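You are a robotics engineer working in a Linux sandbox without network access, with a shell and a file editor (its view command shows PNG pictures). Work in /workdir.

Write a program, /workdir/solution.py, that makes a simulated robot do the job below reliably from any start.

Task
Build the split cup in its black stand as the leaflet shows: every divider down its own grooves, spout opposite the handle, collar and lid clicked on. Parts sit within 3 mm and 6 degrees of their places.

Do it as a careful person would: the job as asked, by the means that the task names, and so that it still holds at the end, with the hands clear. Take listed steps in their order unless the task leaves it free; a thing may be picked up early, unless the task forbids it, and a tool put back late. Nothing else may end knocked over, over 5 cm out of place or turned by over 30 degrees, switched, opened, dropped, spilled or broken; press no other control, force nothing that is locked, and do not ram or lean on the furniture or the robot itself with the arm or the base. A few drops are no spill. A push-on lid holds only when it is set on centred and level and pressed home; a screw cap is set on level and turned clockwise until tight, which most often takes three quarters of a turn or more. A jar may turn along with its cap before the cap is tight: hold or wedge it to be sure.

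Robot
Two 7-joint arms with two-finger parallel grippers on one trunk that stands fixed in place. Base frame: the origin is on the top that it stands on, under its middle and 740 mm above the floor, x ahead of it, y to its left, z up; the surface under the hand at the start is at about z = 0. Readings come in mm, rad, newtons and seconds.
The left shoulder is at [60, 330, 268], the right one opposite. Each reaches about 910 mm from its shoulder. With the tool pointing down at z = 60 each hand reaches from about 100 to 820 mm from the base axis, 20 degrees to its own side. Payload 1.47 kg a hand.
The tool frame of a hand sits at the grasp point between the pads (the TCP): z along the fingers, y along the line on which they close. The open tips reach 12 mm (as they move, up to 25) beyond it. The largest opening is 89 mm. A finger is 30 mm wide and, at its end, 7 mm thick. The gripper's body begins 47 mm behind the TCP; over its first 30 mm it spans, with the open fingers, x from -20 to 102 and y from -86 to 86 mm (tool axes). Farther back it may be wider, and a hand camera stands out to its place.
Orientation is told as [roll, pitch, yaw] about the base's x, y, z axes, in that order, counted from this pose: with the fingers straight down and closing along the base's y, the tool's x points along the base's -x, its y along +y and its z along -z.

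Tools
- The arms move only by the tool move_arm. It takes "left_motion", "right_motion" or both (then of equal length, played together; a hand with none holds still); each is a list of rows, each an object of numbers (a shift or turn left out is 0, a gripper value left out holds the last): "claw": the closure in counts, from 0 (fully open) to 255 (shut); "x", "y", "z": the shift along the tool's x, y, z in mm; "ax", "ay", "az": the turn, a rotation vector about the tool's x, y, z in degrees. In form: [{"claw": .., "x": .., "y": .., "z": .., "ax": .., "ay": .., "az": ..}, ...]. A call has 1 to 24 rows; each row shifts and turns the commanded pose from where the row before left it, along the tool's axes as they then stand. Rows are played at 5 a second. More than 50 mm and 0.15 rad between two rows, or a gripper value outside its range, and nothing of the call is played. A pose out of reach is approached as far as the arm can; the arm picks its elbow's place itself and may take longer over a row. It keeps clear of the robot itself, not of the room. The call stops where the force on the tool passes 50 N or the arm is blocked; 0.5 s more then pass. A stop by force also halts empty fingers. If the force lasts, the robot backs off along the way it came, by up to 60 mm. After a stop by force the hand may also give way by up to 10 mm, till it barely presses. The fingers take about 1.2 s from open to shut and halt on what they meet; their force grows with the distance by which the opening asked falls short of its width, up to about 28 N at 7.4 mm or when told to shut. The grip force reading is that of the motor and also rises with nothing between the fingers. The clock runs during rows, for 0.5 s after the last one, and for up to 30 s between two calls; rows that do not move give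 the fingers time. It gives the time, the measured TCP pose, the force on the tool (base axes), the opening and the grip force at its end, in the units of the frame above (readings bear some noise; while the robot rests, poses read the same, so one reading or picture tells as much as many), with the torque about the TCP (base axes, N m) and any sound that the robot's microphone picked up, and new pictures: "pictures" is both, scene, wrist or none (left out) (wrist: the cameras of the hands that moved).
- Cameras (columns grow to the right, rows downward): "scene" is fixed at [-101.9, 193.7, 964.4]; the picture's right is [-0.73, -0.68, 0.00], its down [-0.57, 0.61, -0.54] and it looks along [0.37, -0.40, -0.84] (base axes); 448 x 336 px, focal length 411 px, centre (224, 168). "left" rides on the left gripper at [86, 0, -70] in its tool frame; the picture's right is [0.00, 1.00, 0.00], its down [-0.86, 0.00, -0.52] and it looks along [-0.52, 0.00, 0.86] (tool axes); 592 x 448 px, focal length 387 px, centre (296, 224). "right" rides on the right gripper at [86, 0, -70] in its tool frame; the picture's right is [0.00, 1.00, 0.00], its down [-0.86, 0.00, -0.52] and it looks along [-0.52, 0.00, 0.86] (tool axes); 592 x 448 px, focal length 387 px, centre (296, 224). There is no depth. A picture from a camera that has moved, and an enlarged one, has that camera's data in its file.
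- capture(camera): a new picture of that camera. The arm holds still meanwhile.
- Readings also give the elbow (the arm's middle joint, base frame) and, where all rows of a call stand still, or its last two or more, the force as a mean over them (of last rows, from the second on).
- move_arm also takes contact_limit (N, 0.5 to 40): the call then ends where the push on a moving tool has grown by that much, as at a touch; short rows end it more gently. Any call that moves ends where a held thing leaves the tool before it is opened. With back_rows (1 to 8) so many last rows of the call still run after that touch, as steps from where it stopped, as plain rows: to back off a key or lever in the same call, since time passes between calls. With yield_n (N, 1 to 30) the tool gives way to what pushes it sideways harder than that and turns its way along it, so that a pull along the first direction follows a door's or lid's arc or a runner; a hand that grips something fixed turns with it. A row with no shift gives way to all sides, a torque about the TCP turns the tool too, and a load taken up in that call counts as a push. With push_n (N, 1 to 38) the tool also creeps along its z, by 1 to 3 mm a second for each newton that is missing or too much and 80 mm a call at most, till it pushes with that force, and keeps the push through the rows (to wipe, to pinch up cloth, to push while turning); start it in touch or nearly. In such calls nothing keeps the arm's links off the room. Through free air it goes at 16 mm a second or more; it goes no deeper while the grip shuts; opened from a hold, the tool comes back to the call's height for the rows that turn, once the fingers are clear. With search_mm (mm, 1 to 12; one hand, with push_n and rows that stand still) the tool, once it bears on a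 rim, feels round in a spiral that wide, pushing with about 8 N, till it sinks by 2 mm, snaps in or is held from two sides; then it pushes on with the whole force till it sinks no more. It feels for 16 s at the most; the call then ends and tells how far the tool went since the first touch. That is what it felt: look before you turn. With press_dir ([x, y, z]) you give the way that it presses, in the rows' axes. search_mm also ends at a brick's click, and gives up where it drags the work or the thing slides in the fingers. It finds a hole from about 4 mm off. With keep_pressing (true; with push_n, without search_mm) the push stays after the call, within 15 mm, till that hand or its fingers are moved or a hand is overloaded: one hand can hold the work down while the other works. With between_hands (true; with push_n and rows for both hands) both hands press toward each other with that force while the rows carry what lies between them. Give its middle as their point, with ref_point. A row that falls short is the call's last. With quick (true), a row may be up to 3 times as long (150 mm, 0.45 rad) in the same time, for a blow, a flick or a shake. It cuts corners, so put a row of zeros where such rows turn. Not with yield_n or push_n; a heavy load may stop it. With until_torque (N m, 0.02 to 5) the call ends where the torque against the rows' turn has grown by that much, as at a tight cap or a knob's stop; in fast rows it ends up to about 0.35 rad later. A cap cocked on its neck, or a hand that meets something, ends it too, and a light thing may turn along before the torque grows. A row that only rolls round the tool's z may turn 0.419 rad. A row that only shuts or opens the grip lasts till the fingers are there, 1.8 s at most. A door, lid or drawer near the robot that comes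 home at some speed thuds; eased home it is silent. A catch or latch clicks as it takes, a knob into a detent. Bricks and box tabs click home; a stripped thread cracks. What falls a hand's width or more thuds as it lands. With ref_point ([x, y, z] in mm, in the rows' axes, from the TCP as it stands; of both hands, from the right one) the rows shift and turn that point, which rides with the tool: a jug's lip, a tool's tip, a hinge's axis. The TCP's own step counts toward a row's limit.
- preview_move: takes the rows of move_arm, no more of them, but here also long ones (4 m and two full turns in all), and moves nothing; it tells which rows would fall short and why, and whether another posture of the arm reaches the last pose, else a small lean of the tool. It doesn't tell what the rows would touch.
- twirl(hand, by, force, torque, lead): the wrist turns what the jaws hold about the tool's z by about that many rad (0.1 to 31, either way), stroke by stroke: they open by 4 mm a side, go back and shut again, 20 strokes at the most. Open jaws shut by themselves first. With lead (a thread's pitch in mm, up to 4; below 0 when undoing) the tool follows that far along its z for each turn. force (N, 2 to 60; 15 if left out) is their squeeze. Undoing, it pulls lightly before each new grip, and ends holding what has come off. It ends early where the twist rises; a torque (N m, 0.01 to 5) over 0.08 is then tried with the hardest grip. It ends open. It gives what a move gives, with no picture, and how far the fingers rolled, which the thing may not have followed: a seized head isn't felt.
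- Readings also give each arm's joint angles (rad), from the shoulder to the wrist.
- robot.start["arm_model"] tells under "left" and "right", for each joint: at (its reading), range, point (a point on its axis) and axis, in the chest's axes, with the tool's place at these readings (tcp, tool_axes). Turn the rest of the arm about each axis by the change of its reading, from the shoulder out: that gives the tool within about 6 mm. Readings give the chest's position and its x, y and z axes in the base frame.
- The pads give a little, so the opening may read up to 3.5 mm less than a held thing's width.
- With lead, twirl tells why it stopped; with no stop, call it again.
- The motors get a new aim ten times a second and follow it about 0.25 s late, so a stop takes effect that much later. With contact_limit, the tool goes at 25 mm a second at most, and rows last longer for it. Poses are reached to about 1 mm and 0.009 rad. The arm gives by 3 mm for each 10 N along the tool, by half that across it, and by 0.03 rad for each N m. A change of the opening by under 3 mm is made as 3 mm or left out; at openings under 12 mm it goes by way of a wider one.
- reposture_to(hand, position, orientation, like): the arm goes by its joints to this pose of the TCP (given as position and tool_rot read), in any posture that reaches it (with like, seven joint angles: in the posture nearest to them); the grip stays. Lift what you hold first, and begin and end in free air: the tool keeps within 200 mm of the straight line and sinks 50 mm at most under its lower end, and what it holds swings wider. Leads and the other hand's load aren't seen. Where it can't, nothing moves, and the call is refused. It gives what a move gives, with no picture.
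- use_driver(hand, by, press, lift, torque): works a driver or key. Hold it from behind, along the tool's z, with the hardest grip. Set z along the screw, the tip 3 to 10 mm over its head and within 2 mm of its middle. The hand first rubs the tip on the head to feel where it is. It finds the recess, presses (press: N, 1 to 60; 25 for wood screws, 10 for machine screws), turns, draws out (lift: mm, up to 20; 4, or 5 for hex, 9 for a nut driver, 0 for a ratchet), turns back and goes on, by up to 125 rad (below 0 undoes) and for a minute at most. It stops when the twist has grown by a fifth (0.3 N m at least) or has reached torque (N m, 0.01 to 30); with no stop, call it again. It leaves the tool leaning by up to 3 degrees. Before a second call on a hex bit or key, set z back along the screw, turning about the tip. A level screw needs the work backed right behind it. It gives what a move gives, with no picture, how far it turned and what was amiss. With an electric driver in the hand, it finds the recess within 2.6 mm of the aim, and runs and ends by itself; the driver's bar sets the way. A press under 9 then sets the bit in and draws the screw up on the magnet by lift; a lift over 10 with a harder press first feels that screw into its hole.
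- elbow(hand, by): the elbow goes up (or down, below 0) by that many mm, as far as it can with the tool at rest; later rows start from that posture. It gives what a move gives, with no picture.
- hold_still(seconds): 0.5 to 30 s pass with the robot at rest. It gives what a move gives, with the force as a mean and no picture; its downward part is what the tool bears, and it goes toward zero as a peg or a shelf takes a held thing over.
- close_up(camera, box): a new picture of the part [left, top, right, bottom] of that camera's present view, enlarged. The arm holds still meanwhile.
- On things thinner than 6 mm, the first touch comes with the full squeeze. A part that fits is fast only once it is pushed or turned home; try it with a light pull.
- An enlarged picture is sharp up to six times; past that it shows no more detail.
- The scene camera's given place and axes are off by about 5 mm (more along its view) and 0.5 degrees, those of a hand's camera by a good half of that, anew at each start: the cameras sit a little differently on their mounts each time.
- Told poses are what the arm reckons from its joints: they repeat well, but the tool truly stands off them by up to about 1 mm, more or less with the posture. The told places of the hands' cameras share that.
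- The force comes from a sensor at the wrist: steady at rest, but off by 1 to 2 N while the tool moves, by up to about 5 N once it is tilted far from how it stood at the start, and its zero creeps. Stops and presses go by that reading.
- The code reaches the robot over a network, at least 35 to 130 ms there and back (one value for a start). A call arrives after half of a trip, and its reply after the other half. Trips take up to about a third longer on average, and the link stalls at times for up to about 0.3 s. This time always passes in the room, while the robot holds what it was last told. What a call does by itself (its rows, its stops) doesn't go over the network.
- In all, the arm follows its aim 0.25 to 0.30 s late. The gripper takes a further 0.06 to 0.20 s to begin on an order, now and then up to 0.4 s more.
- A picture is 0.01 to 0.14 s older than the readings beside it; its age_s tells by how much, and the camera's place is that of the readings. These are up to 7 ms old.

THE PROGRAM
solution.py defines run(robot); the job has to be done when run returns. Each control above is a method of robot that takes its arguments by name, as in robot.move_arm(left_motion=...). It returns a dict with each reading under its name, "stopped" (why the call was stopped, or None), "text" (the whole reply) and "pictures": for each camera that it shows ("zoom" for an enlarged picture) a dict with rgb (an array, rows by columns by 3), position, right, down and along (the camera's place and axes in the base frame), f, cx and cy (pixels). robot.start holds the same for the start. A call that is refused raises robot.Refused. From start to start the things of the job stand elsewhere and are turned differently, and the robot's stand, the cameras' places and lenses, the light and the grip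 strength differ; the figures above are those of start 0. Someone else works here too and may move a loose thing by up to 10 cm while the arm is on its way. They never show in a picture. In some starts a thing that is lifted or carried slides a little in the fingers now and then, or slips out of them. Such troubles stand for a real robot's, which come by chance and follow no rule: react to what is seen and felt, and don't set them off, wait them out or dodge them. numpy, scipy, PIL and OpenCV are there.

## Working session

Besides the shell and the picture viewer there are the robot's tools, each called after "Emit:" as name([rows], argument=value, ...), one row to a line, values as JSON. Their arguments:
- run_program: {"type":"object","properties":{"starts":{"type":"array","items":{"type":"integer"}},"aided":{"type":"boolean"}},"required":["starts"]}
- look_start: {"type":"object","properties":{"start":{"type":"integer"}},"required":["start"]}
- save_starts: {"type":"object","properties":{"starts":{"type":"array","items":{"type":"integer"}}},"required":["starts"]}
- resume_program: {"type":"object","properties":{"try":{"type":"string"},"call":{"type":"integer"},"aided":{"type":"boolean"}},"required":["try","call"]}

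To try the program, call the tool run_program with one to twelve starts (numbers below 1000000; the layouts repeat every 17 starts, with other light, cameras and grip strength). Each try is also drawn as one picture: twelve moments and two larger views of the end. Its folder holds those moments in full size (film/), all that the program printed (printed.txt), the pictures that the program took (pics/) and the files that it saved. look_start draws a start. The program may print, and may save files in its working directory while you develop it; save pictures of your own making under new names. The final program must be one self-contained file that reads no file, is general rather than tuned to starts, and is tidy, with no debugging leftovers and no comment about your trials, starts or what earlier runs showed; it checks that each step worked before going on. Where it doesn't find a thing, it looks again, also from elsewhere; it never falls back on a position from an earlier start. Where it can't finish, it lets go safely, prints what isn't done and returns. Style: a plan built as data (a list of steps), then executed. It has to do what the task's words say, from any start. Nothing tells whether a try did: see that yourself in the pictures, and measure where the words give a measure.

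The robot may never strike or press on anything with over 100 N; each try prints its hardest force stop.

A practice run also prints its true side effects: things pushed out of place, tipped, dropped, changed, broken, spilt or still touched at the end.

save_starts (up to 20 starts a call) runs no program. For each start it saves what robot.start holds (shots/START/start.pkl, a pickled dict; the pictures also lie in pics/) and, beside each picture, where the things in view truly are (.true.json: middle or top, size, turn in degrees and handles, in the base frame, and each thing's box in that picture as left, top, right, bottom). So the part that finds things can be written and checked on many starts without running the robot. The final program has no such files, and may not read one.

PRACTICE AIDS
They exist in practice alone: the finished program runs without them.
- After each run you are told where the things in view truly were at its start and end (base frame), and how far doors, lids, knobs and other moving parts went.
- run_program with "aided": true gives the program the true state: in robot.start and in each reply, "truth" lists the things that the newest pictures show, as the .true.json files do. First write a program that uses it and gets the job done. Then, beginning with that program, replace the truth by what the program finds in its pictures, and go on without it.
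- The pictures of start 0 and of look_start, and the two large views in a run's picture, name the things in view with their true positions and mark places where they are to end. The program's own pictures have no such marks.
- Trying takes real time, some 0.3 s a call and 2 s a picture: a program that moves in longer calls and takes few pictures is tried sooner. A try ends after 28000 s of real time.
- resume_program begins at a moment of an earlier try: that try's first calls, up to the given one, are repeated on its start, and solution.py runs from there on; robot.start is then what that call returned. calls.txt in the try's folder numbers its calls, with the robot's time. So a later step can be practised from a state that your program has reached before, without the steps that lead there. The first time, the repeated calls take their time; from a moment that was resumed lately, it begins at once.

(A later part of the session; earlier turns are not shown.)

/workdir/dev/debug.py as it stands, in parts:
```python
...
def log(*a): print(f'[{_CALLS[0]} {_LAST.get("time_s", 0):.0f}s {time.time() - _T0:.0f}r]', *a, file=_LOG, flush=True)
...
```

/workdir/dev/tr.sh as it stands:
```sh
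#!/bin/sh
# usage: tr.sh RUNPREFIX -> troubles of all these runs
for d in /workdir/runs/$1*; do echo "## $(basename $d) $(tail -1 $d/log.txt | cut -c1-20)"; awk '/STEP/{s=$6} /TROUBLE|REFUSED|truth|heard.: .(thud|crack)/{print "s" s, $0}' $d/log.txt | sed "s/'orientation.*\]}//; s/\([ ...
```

```bash
cd /workdir; for s in 7 8 9 11 12; do sh dev/tr.sh 017_start$s/ 190 9 | grep -v truth; done
```

```text
## calls.txt 
## d001_wide.pkl 
## d002_rec_stand.pkl 
## d003_rec_cup.pkl 
## d004_rec_pink_divider.pkl 
## d005_rec_pink_divider.pkl 
## d006_rec_yellow_divider.pkl 
## d007_rec_yellow_divider.pkl 
## d008_rec_orange_divider.pkl 
## d009_rec_orange_divider.pkl 
## d010_rec_collar.pkl 
## d011_rec_lid.pkl 
## d012_rec_comb.pkl 
## d013_rec_handle.pkl 
## d014_sight_cup.pkl 
## d015_sight_cup.pkl 
## d016_pair_cup.pkl 
## d017_pair_cup.pkl 
## d018_pair_cup.pkl 
## d019_pair_cup.pkl 
## d020_search.pkl 
## d021_rec_cup.pkl 
## d022_sight_cup.pkl 
## d023_sight_cup.pkl 
## d024_pair_cup.pkl 
## d025_pair_cup.pkl 
## d026_pair_cup.pkl 
## d027_sight_orange_divider.pkl 
## d028_sight_orange_divider.pkl 
## d029_pair_orange_divider.pkl 
## d030_pair_orange_divider.pkl 
## d031_pair_orange_divider.pkl 
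## d032_sight_yellow_divider.pkl 
## d033_sight_yellow_divider.pkl 
## d034_pair_yellow_divider.pkl 
## d035_pair_yellow_divider.pkl 
## d036_pair_yellow_divider.pkl 
## d037_sight_pink_divider.pkl 
## d038_sight_pink_divider.pkl 
## d039_pair_pink_divider.pkl 
## d040_pair_pink_divider.pkl 
## d041_pair_pink_divider.pkl 
## d042_sight_pink_divider.pkl 
## d043_sight_pink_divider.pkl 
## d044_pair_pink_divider.pkl 
## d045_pair_pink_divider.pkl 
## d046_pair_pink_divider.pkl 
## d047_sight_yellow_divider.pkl 
## d048_sight_yellow_divider.pkl 
## d049_pair_yellow_divider.pkl 
## d050_pair_yellow_divider.pkl 
## d051_pair_yellow_divider.pkl 
## d052_sight_orange_divider.pkl 
## d053_sight_orange_divider.pkl 
## d054_pair_orange_divider.pkl 
## d055_pair_orange_divider.pkl 
## d056_pair_orange_divider.pkl 
## d057_sight_handle.pkl 
## d058_sight_handle.pkl 
## d059_pair_handle.pkl 
## d060_pair_handle.pkl 
## d061_pair_handle.pkl 
## d062_sight_collar.pkl 
## d063_sight_collar.pkl 
## d064_sight_collar.pkl 
## d065_pair_collar.pkl 
## d066_pair_collar.pkl 
## d067_pair_collar.pkl 
## d068_pair_collar.pkl 
## d069_search.pkl 
## d070_rec_stand.pkl 
## d071_rec_stand.pkl 
## d072_rec_stand.pkl 
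## d073_rec_stand.pkl 
## d074_rec_stand.pkl 
## d075_search.pkl 
## d076_rec_stand.pkl 
## d077_rec_stand.pkl 
## d078_rec_stand.pkl 
## d079_rec_stand.pkl 
## d080_rec_stand.pkl 
## d081_search.pkl 
## d082_rec_stand.pkl 
## d083_rec_stand.pkl 
## d084_rec_stand.pkl 
## d085_rec_stand.pkl 
## d086_search.pkl 
## d087_rec_stand.pkl 
## d088_rec_stand.pkl 
## d089_rec_stand.pkl 
## d090_rec_stand.pkl 
## d091_rec_stand.pkl 
## d092_search.pkl 
## d093_rec_stand.pkl 
## d094_rec_stand.pkl 
## d095_rec_stand.pkl 
## d096_rec_stand.pkl 
## d097_rec_stand.pkl 
## d098_search.pkl 
## d099_rec_stand.pkl 
## d100_rec_stand.pkl 
## d101_rec_stand.pkl 
## d102_rec_stand.pkl 
## d103_rec_stand.pkl 
## d104_search.pkl 
## d105_rec_stand.pkl 
## d106_rec_stand.pkl 
## d107_rec_stand.pkl 
## d108_rec_stand.pkl 
## d109_rec_stand.pkl 
## d110_search.pkl 
## d111_rec_stand.pkl 
## d112_rec_stand.pkl 
## d113_rec_stand.pkl 
## d114_rec_stand.pkl 
## d115_rec_stand.pkl 
## d116_search.pkl 
## d117_rec_stand.pkl 
## d118_rec_stand.pkl 
## d119_rec_stand.pkl 
## d120_rec_stand.pkl 
## d121_rec_stand.pkl 
## d122_search.pkl 
## d123_rec_stand.pkl 
## d124_rec_stand.pkl 
## d125_rec_stand.pkl 
## d126_rec_stand.pkl 
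## d127_rec_stand.pkl 
## d128_search.pkl 
## d129_rec_stand.pkl 
## d130_rec_stand.pkl 
## d131_rec_stand.pkl 
## d132_rec_stand.pkl 
## d133_rec_stand.pkl 
## d134_search.pkl 
## d135_rec_stand.pkl 
## d136_rec_stand.pkl 
## d137_rec_stand.pkl 
## d138_rec_stand.pkl 
## d139_rec_stand.pkl 
## d140_search.pkl 
## d141_rec_stand.pkl 
## d142_rec_stand.pkl 
## d143_rec_stand.pkl 
## d144_rec_stand.pkl 
## d145_rec_stand.pkl 
## d146_search.pkl 
## d147_rec_stand.pkl 
## d148_rec_stand.pkl 
## d149_rec_stand.pkl 
## d150_rec_stand.pkl 
## d151_rec_stand.pkl 
## d152_search.pkl 
## d153_rec_stand.pkl 
## d154_rec_stand.pkl 
## d155_rec_stand.pkl 
## d156_rec_stand.pkl 
## d157_rec_stand.pkl 
## d158_search.pkl 
## d159_rec_stand.pkl 
## d160_rec_stand.pkl 
## d161_rec_stand.pkl 
## d162_rec_stand.pkl 
## d163_rec_stand.pkl 
## d164_search.pkl 
## d165_rec_stand.pkl 
## d166_rec_stand.pkl 
## d167_rec_stand.pkl 
## d168_rec_stand.pkl 
## d169_rec_stand.pkl 
## d170_search.pkl 
## d171_rec_stand.pkl 
## d172_rec_stand.pkl 
## d173_rec_stand.pkl 
## d174_rec_stand.pkl 
## d175_rec_stand.pkl 
## d176_search.pkl 
## d177_rec_stand.pkl 
## d178_rec_stand.pkl 
## d179_rec_stand.pkl 
## d180_rec_stand.pkl 
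## d181_rec_stand.pkl 
## d182_search.pkl 
## d183_rec_stand.pkl 
## d184_rec_stand.pkl 
## d185_rec_stand.pkl 
## d186_rec_stand.pkl 
## d187_rec_stand.pkl 
## d188_search.pkl 
## d189_rec_stand.pkl 
## d190_rec_stand.pkl 
## d191_rec_stand.pkl 
## d192_rec_stand.pkl 
## d193_rec_stand.pkl 
## d194_search.pkl 
## d195_rec_stand.pkl 
## d196_rec_stand.pkl 
## d197_rec_stand.pkl 
## d198_rec_stand.pkl 
## d199_rec_stand.pkl 
## d200_search.pkl 
## d201_rec_stand.pkl 
## d202_rec_stand.pkl 
## d203_rec_stand.pkl 
## d204_rec_stand.pkl 
## d205_rec_stand.pkl 
## d206_search.pkl 
## d207_rec_stand.pkl 
## d208_rec_stand.pkl 
## d209_rec_stand.pkl 
## d210_rec_stand.pkl 
## d211_rec_stand.pkl 
## d212_search.pkl 
## d213_rec_stand.pkl 
## d214_rec_stand.pkl 
## d215_rec_stand.pkl 
## d216_rec_stand.pkl 
## d217_rec_stand.pkl 
## d218_search.pkl 
## d219_rec_stand.pkl 
## d220_rec_stand.pkl 
## d221_rec_stand.pkl 
## d222_rec_stand.pkl 
## d223_rec_stand.pkl 
## d224_search.pkl 
## d225_rec_stand.pkl 
## d226_rec_stand.pkl 
## d227_rec_stand.pkl 
## d228_rec_stand.pkl 
## d229_rec_stand.pkl 
## d230_search.pkl 
## d231_rec_stand.pkl 
## d232_rec_stand.pkl 
## d233_rec_stand.pkl 
## d234_rec_stand.pkl 
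## d235_rec_stand.pkl 
## d236_search.pkl 
## d237_rec_stand.pkl 
## d238_rec_stand.pkl 
## d239_rec_stand.pkl 
## d240_rec_stand.pkl 
## d241_rec_stand.pkl 
## d242_search.pkl 
## d243_rec_stand.pkl 
## d244_rec_stand.pkl 
## d245_rec_stand.pkl 
## d246_rec_stand.pkl 
## d247_rec_stand.pkl 
## d248_search.pkl 
## d249_rec_stand.pkl 
## d250_rec_stand.pkl 
## d251_rec_stand.pkl 
## d252_rec_stand.pkl 
## d253_rec_stand.pkl 
## d254_search.pkl 
## d255_rec_stand.pkl 
## d256_rec_stand.pkl 
## d257_rec_stand.pkl 
## d258_rec_stand.pkl 
## d259_rec_stand.pkl 
## d260_search.pkl 
## d261_rec_stand.pkl 
## d262_rec_stand.pkl 
## d263_rec_stand.pkl 
## d264_rec_stand.pkl 
## d265_rec_stand.pkl 
## d266_search.pkl 
## d267_rec_stand.pkl 
## d268_rec_stand.pkl 
## d269_rec_stand.pkl 
## d270_rec_stand.pkl 
## d271_rec_stand.pkl 
## d272_search.pkl 
## d273_rec_stand.pkl 
## d274_rec_stand.pkl 
## d275_rec_stand.pkl 
## d276_rec_stand.pkl 
## d277_rec_stand.pkl 
## d278_search.pkl 
## d279_rec_stand.pkl 
## d280_rec_stand.pkl 
## d281_rec_stand.pkl 
## d282_rec_stand.pkl 
## d283_rec_stand.pkl 
## d284_search.pkl 
## d285_rec_stand.pkl 
## d286_rec_stand.pkl 
## d287_rec_stand.pkl 
## d288_rec_stand.pkl 
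## d289_rec_stand.pkl 
## d290_search.pkl 
## d291_rec_stand.pkl 
## d292_rec_stand.pkl 
## d293_rec_stand.pkl 
## d294_rec_stand.pkl 
## d295_rec_stand.pkl 
## d296_search.pkl 
## d297_rec_stand.pkl 
## d298_rec_stand.pkl 
## d299_rec_stand.pkl 
## d300_rec_stand.pkl 
## d301_rec_stand.pkl 
## d302_search.pkl 
## d303_rec_stand.pkl 
## d304_rec_stand.pkl 
## d305_rec_stand.pkl 
## d306_rec_stand.pkl 
## d307_rec_stand.pkl 
## film 
## film.png 
## log.txt 
## pics 
## printed.txt 
## solution.py 
## state00.pkl 
## state00_1.pkl 
## state01.pkl 
## state02.pkl 
## state03.pkl 
## state04.pkl 
## state05.pkl 
## state06.pkl 
## state07.pkl 
## state08.pkl 
## state08_1.pkl 
## state08_10.pkl 
## state08_11.pkl 
## state08_2.pkl 
## state08_3.pkl 
## state08_4.pkl 
## state08_5.pkl 
## state08_6.pkl 
## state08_7.pkl 
## state08_8.pkl 
## state08_9.pkl 
## calls.txt 
## d001_wide.pkl 
## d002_rec_stand.pkl 
## d003_rec_cup.pkl 
## d004_rec_pink_divider.pkl 
## d005_rec_pink_divider.pkl 
## d006_rec_yellow_divider.pkl 
## d007_rec_yellow_divider.pkl 
## d008_rec_orange_divider.pkl 
## d009_rec_orange_divider.pkl 
## d010_rec_collar.pkl 
## d011_rec_lid.pkl 
## d012_rec_comb.pkl 
## d013_rec_handle.pkl 
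## d014_sight_cup.pkl 
## d015_sight_cup.pkl 
## d016_pair_cup.pkl 
## d017_pair_cup.pkl 
## d018_pair_cup.pkl 
## d019_pair_cup.pkl 
## d020_sight_orange_divider.pkl 
## d021_sight_orange_divider.pkl 
## d022_pair_orange_divider.pkl 
## d023_pair_orange_divider.pkl 
## d024_pair_orange_divider.pkl 
## d025_pair_orange_divider.pkl 
## d026_sight_yellow_divider.pkl 
## d027_sight_yellow_divider.pkl 
## d028_pair_yellow_divider.pkl 
## d029_pair_yellow_divider.pkl 
## d030_pair_yellow_divider.pkl 
## d031_sight_pink_divider.pkl 
## d032_sight_pink_divider.pkl 
## d033_pair_pink_divider.pkl 
## d034_pair_pink_divider.pkl 
## d035_pair_pink_divider.pkl 
## d036_sight_pink_divider.pkl 
## d037_sight_pink_divider.pkl 
## d038_pair_pink_divider.pkl 
## d039_pair_pink_divider.pkl 
## d040_pair_pink_divider.pkl 
## d041_sight_yellow_divider.pkl 
## d042_sight_yellow_divider.pkl 
## d043_pair_yellow_divider.pkl 
## d044_pair_yellow_divider.pkl 
## d045_pair_yellow_divider.pkl 
## d046_sight_orange_divider.pkl 
## d047_sight_orange_divider.pkl 
## d048_pair_orange_divider.pkl 
## d049_pair_orange_divider.pkl 
## d050_pair_orange_divider.pkl 
## d051_pair_orange_divider.pkl 
## d052_sight_handle.pkl 
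## d053_sight_handle.pkl 
## d054_pair_handle.pkl 
## d055_pair_handle.pkl 
## d056_pair_handle.pkl 
## d057_pair_handle.pkl 
## d058_pair_handle.pkl 
## d059_pair_handle.pkl 
## d060_sight_collar.pkl 
## d061_sight_collar.pkl 
## d062_pair_collar.pkl 
## d063_pair_collar.pkl 
## d064_search.pkl 
## d065_rec_stand.pkl 
## d066_rec_stand.pkl 
## d067_rec_stand.pkl 
## d068_rec_stand.pkl 
## d069_rec_stand.pkl 
## d070_search.pkl 
## d071_rec_stand.pkl 
## d072_rec_stand.pkl 
## d073_rec_stand.pkl 
## d074_rec_stand.pkl 
## d075_rec_stand.pkl 
## d076_search.pkl 
## d077_rec_stand.pkl 
## d078_rec_stand.pkl 
## d079_rec_stand.pkl 
## d080_rec_stand.pkl 
## d081_rec_stand.pkl 
## d082_search.pkl 
## d083_rec_stand.pkl 
## d084_rec_stand.pkl 
## d085_rec_stand.pkl 
## d086_rec_stand.pkl 
## d087_rec_stand.pkl 
## d088_search.pkl 
## d089_rec_stand.pkl 
## d090_rec_stand.pkl 
## d091_rec_stand.pkl 
## d092_rec_stand.pkl 
## d093_rec_stand.pkl 
## d094_search.pkl 
## d095_rec_stand.pkl 
## d096_rec_stand.pkl 
## d097_rec_stand.pkl 
## d098_rec_stand.pkl 
## d099_rec_stand.pkl 
## d100_search.pkl 
## d101_rec_stand.pkl 
## d102_rec_stand.pkl 
## d103_rec_stand.pkl 
## d104_rec_stand.pkl 
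## d105_rec_stand.pkl 
## d106_search.pkl 
## d107_rec_stand.pkl 
## d108_rec_stand.pkl 
## d109_rec_stand.pkl 
## d110_rec_stand.pkl 
## d111_rec_stand.pkl 
## d112_search.pkl 
## d113_rec_stand.pkl 
## d114_rec_stand.pkl 
## d115_rec_stand.pkl 
## d116_search.pkl 
## d117_rec_stand.pkl 
## d118_rec_stand.pkl 
## d119_rec_stand.pkl 
## d120_rec_stand.pkl 
## d121_rec_stand.pkl 
## d122_search.pkl 
## d123_rec_stand.pkl 
## d124_rec_stand.pkl 
## d125_rec_stand.pkl 
## d126_rec_stand.pkl 
## d127_rec_stand.pkl 
## d128_search.pkl 
## d129_rec_stand.pkl 
## d130_rec_stand.pkl 
## d131_rec_stand.pkl 
## d132_rec_stand.pkl 
## d133_rec_stand.pkl 
## d134_search.pkl 
## d135_rec_stand.pkl 
## d136_rec_stand.pkl 
## d137_rec_stand.pkl 
## d138_rec_stand.pkl 
< truncated lines 475-740 >
...ge_divider.pkl 
## d051_pair_orange_divider.pkl 
## d052_pair_orange_divider.pkl 
## d053_sight_handle.pkl 
## d054_sight_handle.pkl 
## d055_pair_handle.pkl 
## d056_pair_handle.pkl 
## d057_pair_handle.pkl 
## d058_pair_handle.pkl 
## d059_sight_collar.pkl 
## d060_sight_collar.pkl 
## d061_pair_collar.pkl 
## d062_pair_collar.pkl 
## d063_pair_collar.pkl 
## d064_pair_collar.pkl 
## d065_sight_comb.pkl 
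## d066_sight_comb.pkl 
## d067_pair_comb.pkl 
## d068_pair_comb.pkl 
## d069_pair_comb.pkl 
## d070_pair_comb.pkl 
## d071_search.pkl 
## d072_rec_stand.pkl 
## d073_rec_stand.pkl 
## d074_rec_stand.pkl 
## d075_rec_stand.pkl 
## d076_rec_stand.pkl 
## d077_search.pkl 
## d078_rec_stand.pkl 
## d079_rec_stand.pkl 
## d080_rec_stand.pkl 
## d081_rec_stand.pkl 
## d082_rec_stand.pkl 
## d083_search.pkl 
## d084_rec_stand.pkl 
## d085_rec_stand.pkl 
## d086_rec_stand.pkl 
## d087_rec_stand.pkl 
## d088_rec_stand.pkl 
## d089_search.pkl 
## d090_rec_stand.pkl 
## d091_rec_stand.pkl 
## d092_rec_stand.pkl 
## d093_rec_stand.pkl 
## d094_rec_stand.pkl 
## d095_search.pkl 
## d096_rec_stand.pkl 
## d097_rec_stand.pkl 
## d098_rec_stand.pkl 
## d099_rec_stand.pkl 
## d100_rec_stand.pkl 
## d101_search.pkl 
## d102_rec_stand.pkl 
## d103_rec_stand.pkl 
## d104_rec_stand.pkl 
## d105_rec_stand.pkl 
## d106_search.pkl 
## d107_rec_stand.pkl 
## d108_rec_stand.pkl 
## d109_rec_stand.pkl 
## d110_rec_stand.pkl 
## d111_rec_stand.pkl 
## d112_search.pkl 
## d113_rec_stand.pkl 
## d114_rec_stand.pkl 
## d115_rec_stand.pkl 
## d116_rec_stand.pkl 
## d117_rec_stand.pkl 
## d118_search.pkl 
## d119_rec_stand.pkl 
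## d120_rec_stand.pkl 
## d121_rec_stand.pkl 
## d122_rec_stand.pkl 
## d123_rec_stand.pkl 
## d124_search.pkl 
## d125_rec_stand.pkl 
## d126_rec_stand.pkl 
## d127_rec_stand.pkl 
## d128_rec_stand.pkl 
## d129_rec_stand.pkl 
## d130_search.pkl 
## d131_rec_stand.pkl 
## d132_rec_stand.pkl 
## d133_rec_stand.pkl 
## d134_rec_stand.pkl 
## d135_rec_stand.pkl 
## d136_search.pkl 
## d137_rec_stand.pkl 
## d138_rec_stand.pkl 
## d139_rec_stand.pkl 
## d140_rec_stand.pkl 
## d141_rec_stand.pkl 
## d142_search.pkl 
## d143_rec_stand.pkl 
## d144_rec_stand.pkl 
## d145_rec_stand.pkl 
## d146_rec_stand.pkl 
## d147_rec_stand.pkl 
## d148_search.pkl 
## d149_rec_stand.pkl 
## d150_rec_stand.pkl 
## d151_rec_stand.pkl 
## d152_rec_stand.pkl 
## d153_rec_stand.pkl 
## d154_search.pkl 
## d155_rec_stand.pkl 
## d156_rec_stand.pkl 
## d157_rec_stand.pkl 
## d158_rec_stand.pkl 
## d159_rec_stand.pkl 
## d160_search.pkl 
## d161_rec_stand.pkl 
## d162_rec_stand.pkl 
## d163_rec_stand.pkl 
## d164_rec_stand.pkl 
## d165_rec_stand.pkl 
## d166_search.pkl 
## d167_rec_stand.pkl 
## d168_rec_stand.pkl 
## d169_rec_stand.pkl 
## d170_rec_stand.pkl 
## d171_rec_stand.pkl 
## d172_search.pkl 
## d173_rec_stand.pkl 
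## d174_rec_stand.pkl 
## d175_rec_stand.pkl 
## d176_rec_stand.pkl 
## d177_rec_stand.pkl 
## d178_search.pkl 
## d179_rec_stand.pkl 
## d180_rec_stand.pkl 
## d181_rec_stand.pkl 
## d182_rec_stand.pkl 
## d183_search.pkl 
## d184_rec_stand.pkl 
## d185_rec_stand.pkl 
## d186_rec_stand.pkl 
## d187_rec_stand.pkl 
## d188_rec_stand.pkl 
## d189_search.pkl 
## d190_rec_stand.pkl 
## d191_rec_stand.pkl 
## d192_rec_stand.pkl 
## d193_rec_stand.pkl 
## d194_rec_stand.pkl 
## d195_search.pkl 
## d196_rec_stand.pkl 
## d197_rec_stand.pkl 
## d198_rec_stand.pkl 
## d199_rec_stand.pkl 
## d200_rec_stand.pkl 
## d201_search.pkl 
## d202_rec_stand.pkl 
## d203_rec_stand.pkl 
## d204_rec_stand.pkl 
## d205_rec_stand.pkl 
## d206_rec_stand.pkl 
## d207_search.pkl 
## d208_rec_stand.pkl 
## d209_rec_stand.pkl 
## d210_rec_stand.pkl 
## d211_rec_stand.pkl 
## d212_rec_stand.pkl 
## d213_search.pkl 
## d214_rec_stand.pkl 
## d215_rec_stand.pkl 
## d216_rec_stand.pkl 
## d217_rec_stand.pkl 
## d218_rec_stand.pkl 
## d219_search.pkl 
## d220_rec_stand.pkl 
## d221_rec_stand.pkl 
## d222_rec_stand.pkl 
## d223_rec_stand.pkl 
## d224_rec_stand.pkl 
## d225_search.pkl 
## d226_rec_stand.pkl 
## d227_rec_stand.pkl 
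## d228_rec_stand.pkl 
## d229_rec_stand.pkl 
## d230_rec_stand.pkl 
## d231_search.pkl 
## d232_rec_stand.pkl 
## d233_rec_stand.pkl 
## d234_rec_stand.pkl 
## d235_rec_stand.pkl 
## d236_rec_stand.pkl 
## d237_search.pkl 
## d238_rec_stand.pkl 
## d239_rec_stand.pkl 
## d240_rec_stand.pkl 
## d241_rec_stand.pkl 
## d242_rec_stand.pkl 
## d243_search.pkl 
## d244_rec_stand.pkl 
## d245_rec_stand.pkl 
## d246_rec_stand.pkl 
## d247_rec_stand.pkl 
## d248_rec_stand.pkl 
## d249_search.pkl 
## d250_rec_stand.pkl 
## d251_rec_stand.pkl 
## d252_rec_stand.pkl 
## d253_rec_stand.pkl 
## d254_rec_stand.pkl 
## d255_search.pkl 
## d256_rec_stand.pkl 
## d257_rec_stand.pkl 
## d258_rec_stand.pkl 
## d259_rec_stand.pkl 
## d260_rec_stand.pkl 
## d261_search.pkl 
## d262_rec_stand.pkl 
## d263_rec_stand.pkl 
## d264_rec_stand.pkl 
## d265_rec_stand.pkl 
## d266_rec_stand.pkl 
## d267_search.pkl 
## d268_rec_stand.pkl 
## d269_rec_stand.pkl 
## d270_rec_stand.pkl 
## d271_rec_stand.pkl 
## d272_rec_stand.pkl 
## d273_search.pkl 
## d274_rec_stand.pkl 
## d275_rec_stand.pkl 
## d276_rec_stand.pkl 
## d277_rec_stand.pkl 
## d278_search.pkl 
## d279_rec_stand.pkl 
## d280_rec_stand.pkl 
## d281_rec_stand.pkl 
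## d282_rec_stand.pkl 
## d283_rec_stand.pkl 
## d284_search.pkl 
## d285_rec_stand.pkl 
## d286_rec_stand.pkl 
## d287_rec_stand.pkl 
## d288_rec_stand.pkl 
## d289_rec_stand.pkl 
## d290_search.pkl 
## d291_rec_stand.pkl 
## d292_rec_stand.pkl 
## d293_rec_stand.pkl 
## d294_rec_stand.pkl 
## d295_rec_stand.pkl 
## d296_search.pkl 
## d297_rec_stand.pkl 
## d298_rec_stand.pkl 
## d299_rec_stand.pkl 
## d300_rec_stand.pkl 
## d301_rec_stand.pkl 
## d302_search.pkl 
## d303_rec_stand.pkl 
## d304_rec_stand.pkl 
## d305_rec_stand.pkl 
## d306_rec_stand.pkl 
## d307_rec_stand.pkl 
## d308_search.pkl 
## d309_rec_stand.pkl 
## d310_rec_stand.pkl 
## d311_rec_stand.pkl 
## d312_rec_stand.pkl 
## d313_rec_stand.pkl 
## d314_search.pkl 
## d315_rec_stand.pkl 
## d316_rec_stand.pkl 
## d317_rec_stand.pkl 
## d318_rec_stand.pkl 
## d319_rec_stand.pkl 
## d320_search.pkl 
## d321_rec_stand.pkl 
## d322_rec_stand.pkl 
## d323_rec_stand.pkl 
## d324_rec_stand.pkl 
## d325_rec_stand.pkl 
## d326_search.pkl 
## d327_rec_stand.pkl 
## d328_rec_stand.pkl 
## d329_rec_stand.pkl 
## d330_rec_stand.pkl 
## d331_rec_stand.pkl 
## film 
## film.png 
## log.txt 
## pics 
## printed.txt 
## solution.py 
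## state00.pkl 
## state01.pkl 
## state02.pkl 
## state03.pkl 
## state04.pkl 
## state04_1.pkl 
## state05.pkl 
## state06.pkl 
## state07.pkl 
## state08.pkl 
## state09.pkl 
## state09_1.pkl 
## state09_10.pkl 
## state09_11.pkl 
## state09_2.pkl 
## state09_3.pkl 
## state09_4.pkl 
## state09_5.pkl 
## state09_6.pkl 
## state09_7.pkl 
## state09_8.pkl 
## state09_9.pkl 
## calls.txt 
## d001_wide.pkl 
## d002_rec_stand.pkl 
## d003_rec_cup.pkl 
## d004_rec_pink_divider.pkl 
## d005_rec_pink_divider.pkl 
## d006_rec_yellow_divider.pkl 
## d007_rec_yellow_divider.pkl 
## d008_rec_orange_divider.pkl 
## d009_rec_orange_divider.pkl 
## d010_rec_collar.pkl 
## d011_rec_lid.pkl 
## d012_rec_comb.pkl 
## d013_rec_handle.pkl 
## d014_sight_cup.pkl 
## d015_sight_cup.pkl 
## d016_pair_cup.pkl 
## d017_pair_cup.pkl 
## d018_pair_cup.pkl 
## d019_sight_orange_divider.pkl 
## d020_sight_orange_divider.pkl 
## d021_pair_orange_divider.pkl 
## d022_pair_orange_divider.pkl 
## d023_pair_orange_divider.pkl 
## d024_sight_yellow_divider.pkl 
## d025_sight_yellow_divider.pkl 
## d026_pair_yellow_divider.pkl 
## d027_pair_yellow_divider.pkl 
## d028_pair_yellow_divider.pkl 
## d029_sight_pink_divider.pkl 
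## d030_sight_pink_divider.pkl 
## d031_pair_pink_divider.pkl 
## d032_pair_pink_divider.pkl 
## d033_pair_pink_divider.pkl 
## d034_sight_pink_divider.pkl 
## d035_sight_pink_divider.pkl 
## d036_pair_pink_divider.pkl 
## d037_pair_pink_divider.pkl 
## d038_pair_pink_divider.pkl 
## d039_sight_yellow_divider.pkl 
## d040_sight_yellow_divider.pkl 
## d041_pair_yellow_divider.pkl 
## d042_pair_yellow_divider.pkl 
## d043_pair_yellow_divider.pkl 
## d044_sight_orange_divider.pkl 
## d045_sight_orange_divider.pkl 
## d046_pair_orange_divider.pkl 
## d047_pair_orange_divider.pkl 
## d048_pair_orange_divider.pkl 
## d049_sight_handle.pkl 
## d050_sight_handle.pkl 
## film 
## film.png 
## log.txt 
## pics 
## printed.txt 
## solution.py 
## state00.pkl 
## state01.pkl 
## state02.pkl 
## state03.pkl 
## state04.pkl 
## state05.pkl 
## state06.pkl 
## state07.pkl 
## state07_1.pkl 
## state07_10.pkl 
## state07_11.pkl 
## state07_2.pkl 
## state07_3.pkl 
## state07_4.pkl 
## state07_5.pkl 
## state07_6.pkl 
## state07_7.pkl 
## state07_8.pkl 
## state07_9.pkl 
## calls.txt 
## d001_wide.pkl 
## d002_rec_stand.pkl 
## d003_rec_cup.pkl 
## d004_rec_pink_divider.pkl 
## d005_rec_pink_divider.pkl 
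## d006_rec_yellow_divider.pkl 
## d007_rec_yellow_divider.pkl 
## d008_rec_orange_divider.pkl 
## d009_rec_orange_divider.pkl 
## d010_rec_collar.pkl 
## d011_rec_lid.pkl 
## d012_rec_comb.pkl 
## d013_rec_handle.pkl 
## d014_sight_cup.pkl 
## d015_sight_cup.pkl 
## d016_pair_cup.pkl 
## d017_pair_cup.pkl 
## d018_pair_cup.pkl 
## d019_sight_orange_divider.pkl 
## d020_sight_orange_divider.pkl 
## d021_pair_orange_divider.pkl 
## d022_pair_orange_divider.pkl 
## d023_pair_orange_divider.pkl 
## d024_sight_yellow_divider.pkl 
## d025_sight_yellow_divider.pkl 
## d026_pair_yellow_divider.pkl 
## d027_pair_yellow_divider.pkl 
## d028_pair_yellow_divider.pkl 
## d029_sight_pink_divider.pkl 
## d030_sight_pink_divider.pkl 
## d031_pair_pink_divider.pkl 
## d032_pair_pink_divider.pkl 
## d033_pair_pink_divider.pkl 
## d034_sight_pink_divider.pkl 
## d035_sight_pink_divider.pkl 
## d036_pair_pink_divider.pkl 
## d037_pair_pink_divider.pkl 
## d038_pair_pink_divider.pkl 
## d039_sight_yellow_divider.pkl 
## d040_sight_yellow_divider.pkl 
## d041_pair_yellow_divider.pkl 
## d042_pair_yellow_divider.pkl 
## d043_pair_yellow_divider.pkl 
## d044_sight_orange_divider.pkl 
## d045_sight_orange_divider.pkl 
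## d046_pair_orange_divider.pkl 
## d047_pair_orange_divider.pkl 
## d048_pair_orange_divider.pkl 
## d049_sight_handle.pkl 
## d050_sight_handle.pkl 
## d051_pair_handle.pkl 
## d052_pair_handle.pkl 
## d053_pair_handle.pkl 
## d054_pair_handle.pkl 
## d055_search.pkl 
## d056_rec_handle.pkl 
## d057_rec_handle.pkl 
## d058_rec_handle.pkl 
## d059_rec_handle.pkl 
## d060_rec_handle.pkl 
## d061_search.pkl 
## d062_rec_handle.pkl 
## d063_sight_handle.pkl 
## d064_search.pkl 
## d065_rec_handle.pkl 
## d066_rec_handle.pkl 
## d067_rec_handle.pkl 
## d068_rec_handle.pkl 
## d069_search.pkl 
## d070_rec_handle.pkl 
## d071_rec_handle.pkl 
## d072_rec_handle.pkl 
## d073_rec_handle.pkl 
## d074_search.pkl 
## d075_rec_handle.pkl 
## d076_sight_handle.pkl 
## d077_sight_handle.pkl 
## d078_sight_handle.pkl 
## film 
## film.png 
## log.txt 
## pics 
## printed.txt 
## solution.py 
## state00.pkl 
## state01.pkl 
## state02.pkl 
## state03.pkl 
## state04.pkl 
## state05.pkl 
## state06.pkl 
## state07.pkl 
## state07_1.pkl 
## state07_2.pkl 
## state07_3.pkl 
## state07_4.pkl 
## state07_5.pkl 
## state07_6.pkl tail: cannot open '/workdir/runs/017_start7/calls.txt/log.txt' for reading: Not a directory
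awk: fatal: cannot open file `/workdir/runs/017_start7/calls.txt/log.txt' for reading: Not a directory
tail: cannot open '/workdir/runs/017_start7/d001_wide.pkl/log.txt' for reading: Not a directory
awk: fatal: cannot open file `/workdir/runs/017_start7/d001_wide.pkl/log.txt' for reading: Not a directory
tail: cannot open '/workdir/runs/017_start7/d002_rec_stand.pkl/log.txt' for reading: Not a directory
awk: fatal: cannot open file `/workdir/runs/017_start7/d002_rec_stand.pkl/log.txt' for reading: Not a directory
tail: cannot open '/workdir/runs/017_start7/d003_rec_cup.pkl/log.txt' for reading: Not a directory
awk: fatal: cannot open file `/workdir/runs/017_start7/d003_rec_cup.pkl/log.txt' for reading: Not a directory
tail: cannot open '/workdir/runs/017_start7/d004_rec_pink_divider.pkl/log.txt' for reading: Not a directory
awk: fatal: cannot open file `/workdir/runs/017_start7/d004_rec_pink_divider.pkl/log.txt' for reading: Not a directory
tail: cannot open '/workdir/runs/017_start7/d005_rec_pink_divider.pkl/log.txt' for reading: Not a directory
awk: fatal: cannot open file `/workdir/runs/017_start7/d005_rec_pink_divider.pkl/log.txt' for reading: Not a directory
tail: cannot open '/workdir/runs/017_start7/d006_rec_yellow_divider.pkl/log.txt' for reading: Not a directory
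awk: fatal: cannot open file `/workdir/runs/017_start7/d006_rec_yellow_divider.pkl/log.txt' for reading: Not a directory
tail: cannot open '/workdir/runs/017_start7/d007_rec_yellow_divider.pkl/log.txt' for reading: Not a directory
awk: fatal: cannot open file `/workdir/runs/017_start7/d007_rec_yellow_divider.pkl/log.txt' for reading: Not a directory
tail: cannot open '/workdir/runs/017_start7/d008_rec_orange_divider.pkl/log.txt' for reading: Not a directory
awk: fatal: cannot open file `/workdir/runs/017_start7/d008_rec_orange_divider.pkl/log.txt' for reading: Not a directory
tail: cannot open '/workdir/runs/017_start7/d009_rec_orange_divider.pkl/log.txt' for reading: Not a directory
awk: fatal: cannot open file `/workdir/runs/017_start7/d009_rec_orange_divider.pkl/log.txt' for reading: Not a directory
tail: cannot open '/workdir/runs/017_start7/d010_rec_collar.pkl/log.txt' for reading: Not a directory
awk: fatal: cannot open file `/workdir/runs/017_start7/d010_rec_collar.pkl/log.txt' for reading: Not a directory
tail: cannot open '/workdir/runs/017_start7/d011_rec_lid.pkl/log.txt' for reading: Not a directory
awk: fatal: cannot open file `/workdir/runs/017_start7/d011_rec_lid.pkl/log.txt' for reading: Not a directory
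tail: cannot open '/workdir/runs/017_start7/d012_rec_comb.pkl/log.txt' for reading: Not a directory
awk: fatal: cannot open file `/workdir/runs/017_start7/d012_rec_comb.pkl/log.txt' for reading: Not a directory
tail: cannot open '/workdir/runs/017_start7/d013_rec_handle.pkl/log.txt' for reading: Not a directory
awk: fatal: cannot open file `/workdir/runs/017_start7/d013_rec_handle.pkl/log.txt' for reading: Not a directory
tail: cannot open '/workdir/runs/017_start7/d014_sight_cup.pkl/log.txt' for reading: Not a directory
awk: fatal: cannot open file `/workdir/runs/017_start7/d014_sight_cup.pkl/log.txt' for reading: Not a directory
tail: cannot open '/workdir/runs/017_start7/d015_sight_cup.pkl/log.txt' for reading: Not a directory
awk: fatal: cannot open file `/workdir/runs/017_start7/d015_sight_cup.pkl/log.txt' for reading: Not a directory
tail: cannot open '/workdir/runs/017_start7/d016_pair_cup.pkl/log.txt' for reading: Not a directory
awk: fatal: cannot open file `/workdir/runs/017_start7/d016_pair_cup.pkl/log.txt' for reading: Not a directory
tail: cannot open '/workdir/runs/017_start7/d017_pair_cup.pkl/log.txt' for reading: Not a directory
< truncated lines 36-2412 >
... `/workdir/runs/017_start12/film.png/log.txt' for reading: Not a directory
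tail: cannot open '/workdir/runs/017_start12/log.txt/log.txt' for reading: Not a directory
awk: fatal: cannot open file `/workdir/runs/017_start12/log.txt/log.txt' for reading: Not a directory
tail: cannot open '/workdir/runs/017_start12/pics/log.txt' for reading: No such file or directory
awk: fatal: cannot open file `/workdir/runs/017_start12/pics/log.txt' for reading: No such file or directory
tail: cannot open '/workdir/runs/017_start12/printed.txt/log.txt' for reading: Not a directory
awk: fatal: cannot open file `/workdir/runs/017_start12/printed.txt/log.txt' for reading: Not a directory
tail: cannot open '/workdir/runs/017_start12/solution.py/log.txt' for reading: Not a directory
awk: fatal: cannot open file `/workdir/runs/017_start12/solution.py/log.txt' for reading: Not a directory
tail: cannot open '/workdir/runs/017_start12/state00.pkl/log.txt' for reading: Not a directory
awk: fatal: cannot open file `/workdir/runs/017_start12/state00.pkl/log.txt' for reading: Not a directory
tail: cannot open '/workdir/runs/017_start12/state01.pkl/log.txt' for reading: Not a directory
awk: fatal: cannot open file `/workdir/runs/017_start12/state01.pkl/log.txt' for reading: Not a directory
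tail: cannot open '/workdir/runs/017_start12/state02.pkl/log.txt' for reading: Not a directory
awk: fatal: cannot open file `/workdir/runs/017_start12/state02.pkl/log.txt' for reading: Not a directory
tail: cannot open '/workdir/runs/017_start12/state03.pkl/log.txt' for reading: Not a directory
awk: fatal: cannot open file `/workdir/runs/017_start12/state03.pkl/log.txt' for reading: Not a directory
tail: cannot open '/workdir/runs/017_start12/state04.pkl/log.txt' for reading: Not a directory
awk: fatal: cannot open file `/workdir/runs/017_start12/state04.pkl/log.txt' for reading: Not a directory
tail: cannot open '/workdir/runs/017_start12/state05.pkl/log.txt' for reading: Not a directory
awk: fatal: cannot open file `/workdir/runs/017_start12/state05.pkl/log.txt' for reading: Not a directory
tail: cannot open '/workdir/runs/017_start12/state06.pkl/log.txt' for reading: Not a directory
awk: fatal: cannot open file `/workdir/runs/017_start12/state06.pkl/log.txt' for reading: Not a directory
tail: cannot open '/workdir/runs/017_start12/state07.pkl/log.txt' for reading: Not a directory
awk: fatal: cannot open file `/workdir/runs/017_start12/state07.pkl/log.txt' for reading: Not a directory
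tail: cannot open '/workdir/runs/017_start12/state07_1.pkl/log.txt' for reading: Not a directory
awk: fatal: cannot open file `/workdir/runs/017_start12/state07_1.pkl/log.txt' for reading: Not a directory
tail: cannot open '/workdir/runs/017_start12/state07_2.pkl/log.txt' for reading: Not a directory
awk: fatal: cannot open file `/workdir/runs/017_start12/state07_2.pkl/log.txt' for reading: Not a directory
tail: cannot open '/workdir/runs/017_start12/state07_3.pkl/log.txt' for reading: Not a directory
awk: fatal: cannot open file `/workdir/runs/017_start12/state07_3.pkl/log.txt' for reading: Not a directory
tail: cannot open '/workdir/runs/017_start12/state07_4.pkl/log.txt' for reading: Not a directory
awk: fatal: cannot open file `/workdir/runs/017_start12/state07_4.pkl/log.txt' for reading: Not a directory
tail: cannot open '/workdir/runs/017_start12/state07_5.pkl/log.txt' for reading: Not a directory
awk: fatal: cannot open file `/workdir/runs/017_start12/state07_5.pkl/log.txt' for reading: Not a directory
tail: cannot open '/workdir/runs/017_start12/state07_6.pkl/log.txt' for reading: Not a directory
awk: fatal: cannot open file `/workdir/runs/017_start12/state07_6.pkl/log.txt' for reading: Not a directory
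```

```bash
cd /workdir; cat > dev/tr.sh <<'E'
#!/bin/sh
# usage: tr.sh RUNNUMBER [width] [lines] -> troubles of all the runs of that number
for f in /workdir/runs/$1*/log.txt; do [ -f "$f" ] || continue; echo "## $(basename $(dirname $f)) $(tail -1 $f | cut -c1-24)"; awk '/STEP/{s=$6} /TROUBLE|REFUSED|heard.: .(thud|crack)/{print "s" s, $0}' $f | sed "s/'orientation.*\]}//; s/\([0-9]\)\.[0-9]\{3,\}/\1/g; s/TROUBLE Trouble//; s/ [0-9]*s [0-9]*r\]/]/" | cut -c1-${2:-170} | head -${3:-6}; done 2>&1 | head -100
E
sh dev/tr.sh 017 150 5
```

```text
## 017_start0 [511 867s 1178r] END
s1 [99] ('the orange divider slipped out of the fingers') <- fetch move mind_loads
s9 [382]     reposture_to stopped: stopped (right hand): the held thing left the tool; the commanded pose is n {'heard': 'thud', 'stopped (right hand)
s9 [382] ('the comb slipped out of the fingers') <- insert travel jump mind_loads
s9 [407] ('the left arm finds no free way') <- hand_over pick travel
s9 [416] ('the left arm finds no free way') <- hand_over pick travel
## 017_start1 [1578 3904s 5575r] END
s10 [417] ('the collar is not where it was') <- insert measure_held measure
s10 [490] ('the stand cannot be found') <- built_part locate
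s10 [562] ('the stand cannot be found') <- built_part locate
s10 [679] ('the stand cannot be found') <- built_part locate
s10 [790] ('the stand cannot be found') <- built_part locate
## 017_start11 [288 460s 698r] END
s7 [274] ('the left arm finds no free way') <- insert travel
s7 [275] ('the left arm finds no free way') <- insert travel
s7 [276] ('the left arm finds no free way') <- insert travel
s7 [277] ('the left arm finds no free way') <- insert travel
s7 [278] ('the left arm finds no free way') <- insert travel
## 017_start12 
s7 [275] ('the handle cannot be made out in the fingers') <- insert measure_held
s7 [285] ('the handle cannot be made out in the fingers') <- insert measure_held
s7 [295] ('the handle cannot be made out in the fingers') <- insert measure_held
s7 [333] ('the handle is not where it was') <- fetch pick sight
s7 [387] ('the right arm was stopped on its way') <- fetch pick travel
## 017_start2 [440 722s 1041r] END
s0 [58] ('the cup lies otherwise than it seemed') <- fetch pick sight
s0 [86] ('the cup is not in its seat') <- 
s7 [328] ('the left arm finds no free way') <- hand_over pick travel
s7 [337] ('the left arm finds no free way') <- hand_over pick travel
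s7 [346] ('the left arm finds no free way') <- hand_over pick travel
## 017_start3 [104 282s 638r] END
s0 [13] ('the stand cannot be found') <- built_part loose_part locate
s0 [21] ('the stand cannot be found') <- built_part loose_part locate
s0 [29] ('the stand cannot be found') <- built_part loose_part locate
s0 [37] ('the stand cannot be found') <- built_part loose_part locate
s0 [45] ('the stand cannot be found') <- built_part loose_part locate
## 017_start5 [1360 2983s 4544r] END
s0 [80] ('the cup is not in its seat') <- 
s7 [368] ('the cup is not where it was') <- insert measure_held measure
s7 [438] ('the stand cannot be found') <- built_part locate
s7 [502] ('the stand cannot be found') <- built_part locate
s7 [603] ('the stand cannot be found') <- built_part locate
## 017_start7 [1592 3867s 5236r] END
s0 [86] ('the cup is not in its seat') <- 
s8 [355] ('the right arm finds no free way') <- fetch pick travel
s8 [392] ('the cup is not where it was') <- settle stands_in_seat measure
s8 [504] ('the stand cannot be found') <- built_part locate
s8 [618] ('the stand cannot be found') <- built_part locate
## 017_start8 [1507 3584s 5194r] END
s0 [78] ('the cup is not in its seat') <- 
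s6 [265] ('the orange divider is not in its seat') <- 
s8 [372] ('the cup is not where it was') <- insert measure_held measure
s8 [448] ('the stand cannot be found') <- built_part locate
s8 [522] ('the stand cannot be found') <- built_part locate
## 017_start9 [1694 3908s 5236r] END
s4 [201] ('the pink divider slipped out of the fingers') <- fetch move mind_loads
s9 [457] ('the collar is not where it was') <- insert measure_held measure
s9 [530] ('the stand cannot be found') <- built_part locate
s9 [598] ('the stand cannot be found') <- built_part locate
s9 [734] ('the stand cannot be found') <- built_part locate
```

```bash
cd /workdir/runs; for s in 1 5 7 8 9; do echo "# $s"; grep -B12 -m1 "is not where it was" 017_start$s/log.txt | grep " pair " | tail -2 | cut -c1-230; done; for s in 2 5 7 8; do echo "# cup $s"; grep "pair_cup" 017_start$s/log.txt | sed 's/^[^d]*d0/d0/' | cut -c1-210 | head -4; done; cat ../dev/show.py
```

```text
# 1
[417 694s 980r] pair d069_pair_lid.pkl part [-0.14  0.04 -0.12  0.09  0.2   0.61] [0.92 0.84 0.9 ] base [-3.09 -2.57  0.24  0.56 -0.27 -1.09] [0.84 0.35] rel [ 4.92  4.01 26.34 -0.46  0.91 65.39]
# 5
[360 562s 821r] pair d064_pair_handle.pkl part [-0.51  0.04 -0.26  0.05  0.29 -0.18] [0.72 0.95 0.86] base [ 0.4  -0.37 -0.25 -0.35 -0.12  0.24] [0.66 0.71] rel [68.33  0.96 66.98  0.53  0.6  -0.18]
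[368 568s 833r] pair d065_pair_handle.pkl part [ 0.46 -0.14  0.41 -0.2  -0.22  0.16] [0.78 0.97 0.86] base [ 0.7   0.5   0.59 -0.12  0.03 -0.51] [0.62 0.45] rel [60.42  2.57 69.36 -0.24 -0.22  0.49]
# 7
[385 649s 931r] pair d067_pair_collar.pkl part [ 0.73  0.3   0.29  0.5  -0.03  0.39] [0.93 0.93 0.92] base [ 1.29  0.47 -1.08  0.08 -0.36  0.  ] [0.81 0.62] rel [ 0.2   0.13 75.1   0.42  0.33  0.38]
[392 663s 947r] pair d068_pair_collar.pkl part [ 1.18 -1.73  0.29 -0.13 -0.68  0.52] [0.5  0.67 0.59] base [-1.42 -0.69 -0.11  0.19 -0.54  0.05] [0.49 0.35] rel [ 4.18 -0.22 75.56 -0.32 -0.14  0.47]
# 8
[372 590s 851r] pair d063_pair_collar.pkl part [-0.22  0.38 -0.53  0.37 -0.01  0.17] [0.95 0.94 0.94] base [-1.42 -0.09 -1.89 -0.31  0.69  0.5 ] [0.62 0.28] rel [  5.69  -2.85 102.33   0.77  -0.79  -0.61]
# 9
[457 730s 965r] pair d070_pair_comb.pkl part [ 0.05 -0.73  0.18 -0.58 -0.19  0.03] [0.98 0.94 0.95] base [ 3.99 -0.85 -1.47  0.52  0.24 -0.  ] [0.34 0.14] rel [-76.15   0.57  27.67  -0.06   0.19 179.96]
# cup 2
d017_pair_cup.pkl part [ 0.34 -0.4   0.05 -0.59 -0.1  -0.01] [0.87 0.89 0.87] base [ 0.44  0.32  0.35  0.07 -0.06 -0.17] [0.64 0.58] rel [-0.09 -0.85 41.26 -0.82 -0.01  0.8 ]
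d018_pair_cup.pkl part [ 0.03 -0.09  0.11 -0.04  0.01 -0.02] [0.86 0.86 0.86] base [-0.25  0.17  0.31  0.06 -0.02 -8.29] [0.68 0.57] rel [-0.02 -0.51 23.22 -0.25  0.13  9.08]
d019_pair_cup.pkl part [-0.24 -0.08 -0.36 -0.1   0.19  0.77] [0.5  0.61 0.55] base [-0.27 -0.2  -0.51 -0.07  0.16 -0.89] [0.57 0.56] rel [-0.    0.11 12.15 -0.03  0.02  2.4 ]
d020_pair_cup.pkl part [0.12 0.7  0.33 0.31 0.02 1.95] [0.48 0.56 0.51] base [ 0.1   0.23  0.71  0.04 -0.14 -1.3 ] [0.61 0.6 ] rel [ 0.02  0.48 11.61  0.27  0.16  3.99]
# cup 5
d016_pair_cup.pkl part [ 0.23 -0.31 -0.41 -0.49 -0.05 -0.62] [0.94 0.91 0.92] base [ 0.5   0.44  0.62  0.2  -0.03 -2.2 ] [0.74 0.6 ] rel [-0.15 -1.04 40.83 -0.69 -0.13  2.4 ]
d017_pair_cup.pkl part [ 0.03 -0.01  0.01 -0.01 -0.02 -0.  ] [0.93 0.89 0.91] base [-0.09  0.09  0.21  0.01 -0.   -6.16] [0.75 0.61] rel [ 0.06 -0.59 24.24 -0.09  0.16  7.05]
d018_pair_cup.pkl part [ 0.05 -0.11 -0.19  0.16 -0.11  2.49] [0.54 0.66 0.55] base [-0.04 -0.19  0.07 -0.08 -0.29 -2.05] [0.67 0.58] rel [ 0.15  0.07 11.74  0.25  0.18  5.26]
d019_pair_cup.pkl part [ 0.47 -0.3  -0.39  0.07  0.22  0.97] [0.55 0.58 0.56] base [ 0.15 -0.25 -0.13 -0.15  0.2   0.29] [0.73 0.61] rel [ 0.28 -0.08 11.74  0.22  0.01  1.4 ]
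# cup 7
d016_pair_cup.pkl part [ 0.33 -0.26 -0.29 -0.45 -0.01 -0.21] [0.93 0.88 0.91] base [ 0.55 -0.49  0.56  0.06 -0.04  3.3 ] [0.84 0.6 ] rel [-0.04 -0.26 40.99 -0.43  0.03 -4.21]
d017_pair_cup.pkl part [-0.02 -0.05  0.01 -0.03  0.01  0.02] [0.93 0.88 0.9 ] base [-0.3   0.35 -0.04 -0.04  0.04  4.97] [0.81 0.63] rel [-0.24 -0.21 24.07 -0.02  0.17 -5.55]
d018_pair_cup.pkl part [ 0.39 -0.2   0.14 -0.02  0.02 -1.96] [0.53 0.75 0.58] base [ 0.34 -0.17 -0.1  -0.16 -0.13  0.06] [0.86 0.55] rel [ 0.07 -0.07 12.24  0.14  0.15 -2.72]
d019_pair_cup.pkl part [ 0.16  0.01  0.07  0.05  0.1  -0.24] [0.59 0.58 0.57] base [-0.14  0.12 -0.15  0.11  0.12  2.38] [0.8  0.56] rel [ 0.27 -0.1  12.22 -0.06 -0.02 -3.33]
# cup 8
d016_pair_cup.pkl part [-0.21 -0.37 -0.29 -0.6   0.02  0.19] [0.92 0.89 0.91] base [-0.29 -0.34  0.45 -0.06  0.1   1.36] [0.78 0.68] rel [ 0.09 -0.56 41.1  -0.71 -0.15 -3.49]
d017_pair_cup.pkl part [-0.03 -0.03  0.   -0.04  0.02  0.02] [0.93 0.9  0.91] base [ 0.05 -0.03  0.56  0.04 -0.    6.08] [0.75 0.66] rel [ 0.27  0.44 23.71  0.01 -0.16 -8.4 ]
d018_pair_cup.pkl part [ 0.33  0.61 -0.57 -0.05 -0.07 -1.91] [0.56 0.66 0.6 ] base [ 0.28  0.03 -0.76 -0.08 -0.1  -0.02] [0.84 0.6 ] rel [ 0.1   0.56 12.19  0.03  0.03 -3.93]
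d019_pair_cup.pkl part [-0.33  0.8   0.35  0.2   0.05 -2.99] [0.6  0.79 0.64] base [-0.4   0.05  0.16  0.03  0.13 -1.07] [0.75 0.57] rel [ 0.06  0.77 12.19  0.18 -0.09 -3.95]
"""usage: show.py RUN dump-numbers... -> /tmp/a.png"""
exec(open('/workdir/dev/common.py').read())
run=glob.glob(R+sys.argv[1]+'*')[0] if not os.path.isdir(R+sys.argv[1]) else R+sys.argv[1]; ims=[]
raw='raw' in sys.argv
for n in [a for a in sys.argv[2:] if a.isdigit()]:
    d=load(glob.glob(f'{run}/d{int(n):03d}_*')[0])
    bodies=[Body(KIND[k].shape,p) for k,p in zip(d['kinds'],d['poses'])] if 'kinds' in d else [Body(KIND[d['kind']].shape,d['pose'])] if 'kind' in d else []
    ims+=[draw(v,[] if raw else bodies) for v in d['views']]
mont('/tmp/a.png',ims,2 if len(ims) in(1,2,4) else 3 if len(ims) in (3,5,6,9) else 4,True,scale=1 if len(ims)<=2 else .8 if len(ims)<=6 else .6)
```

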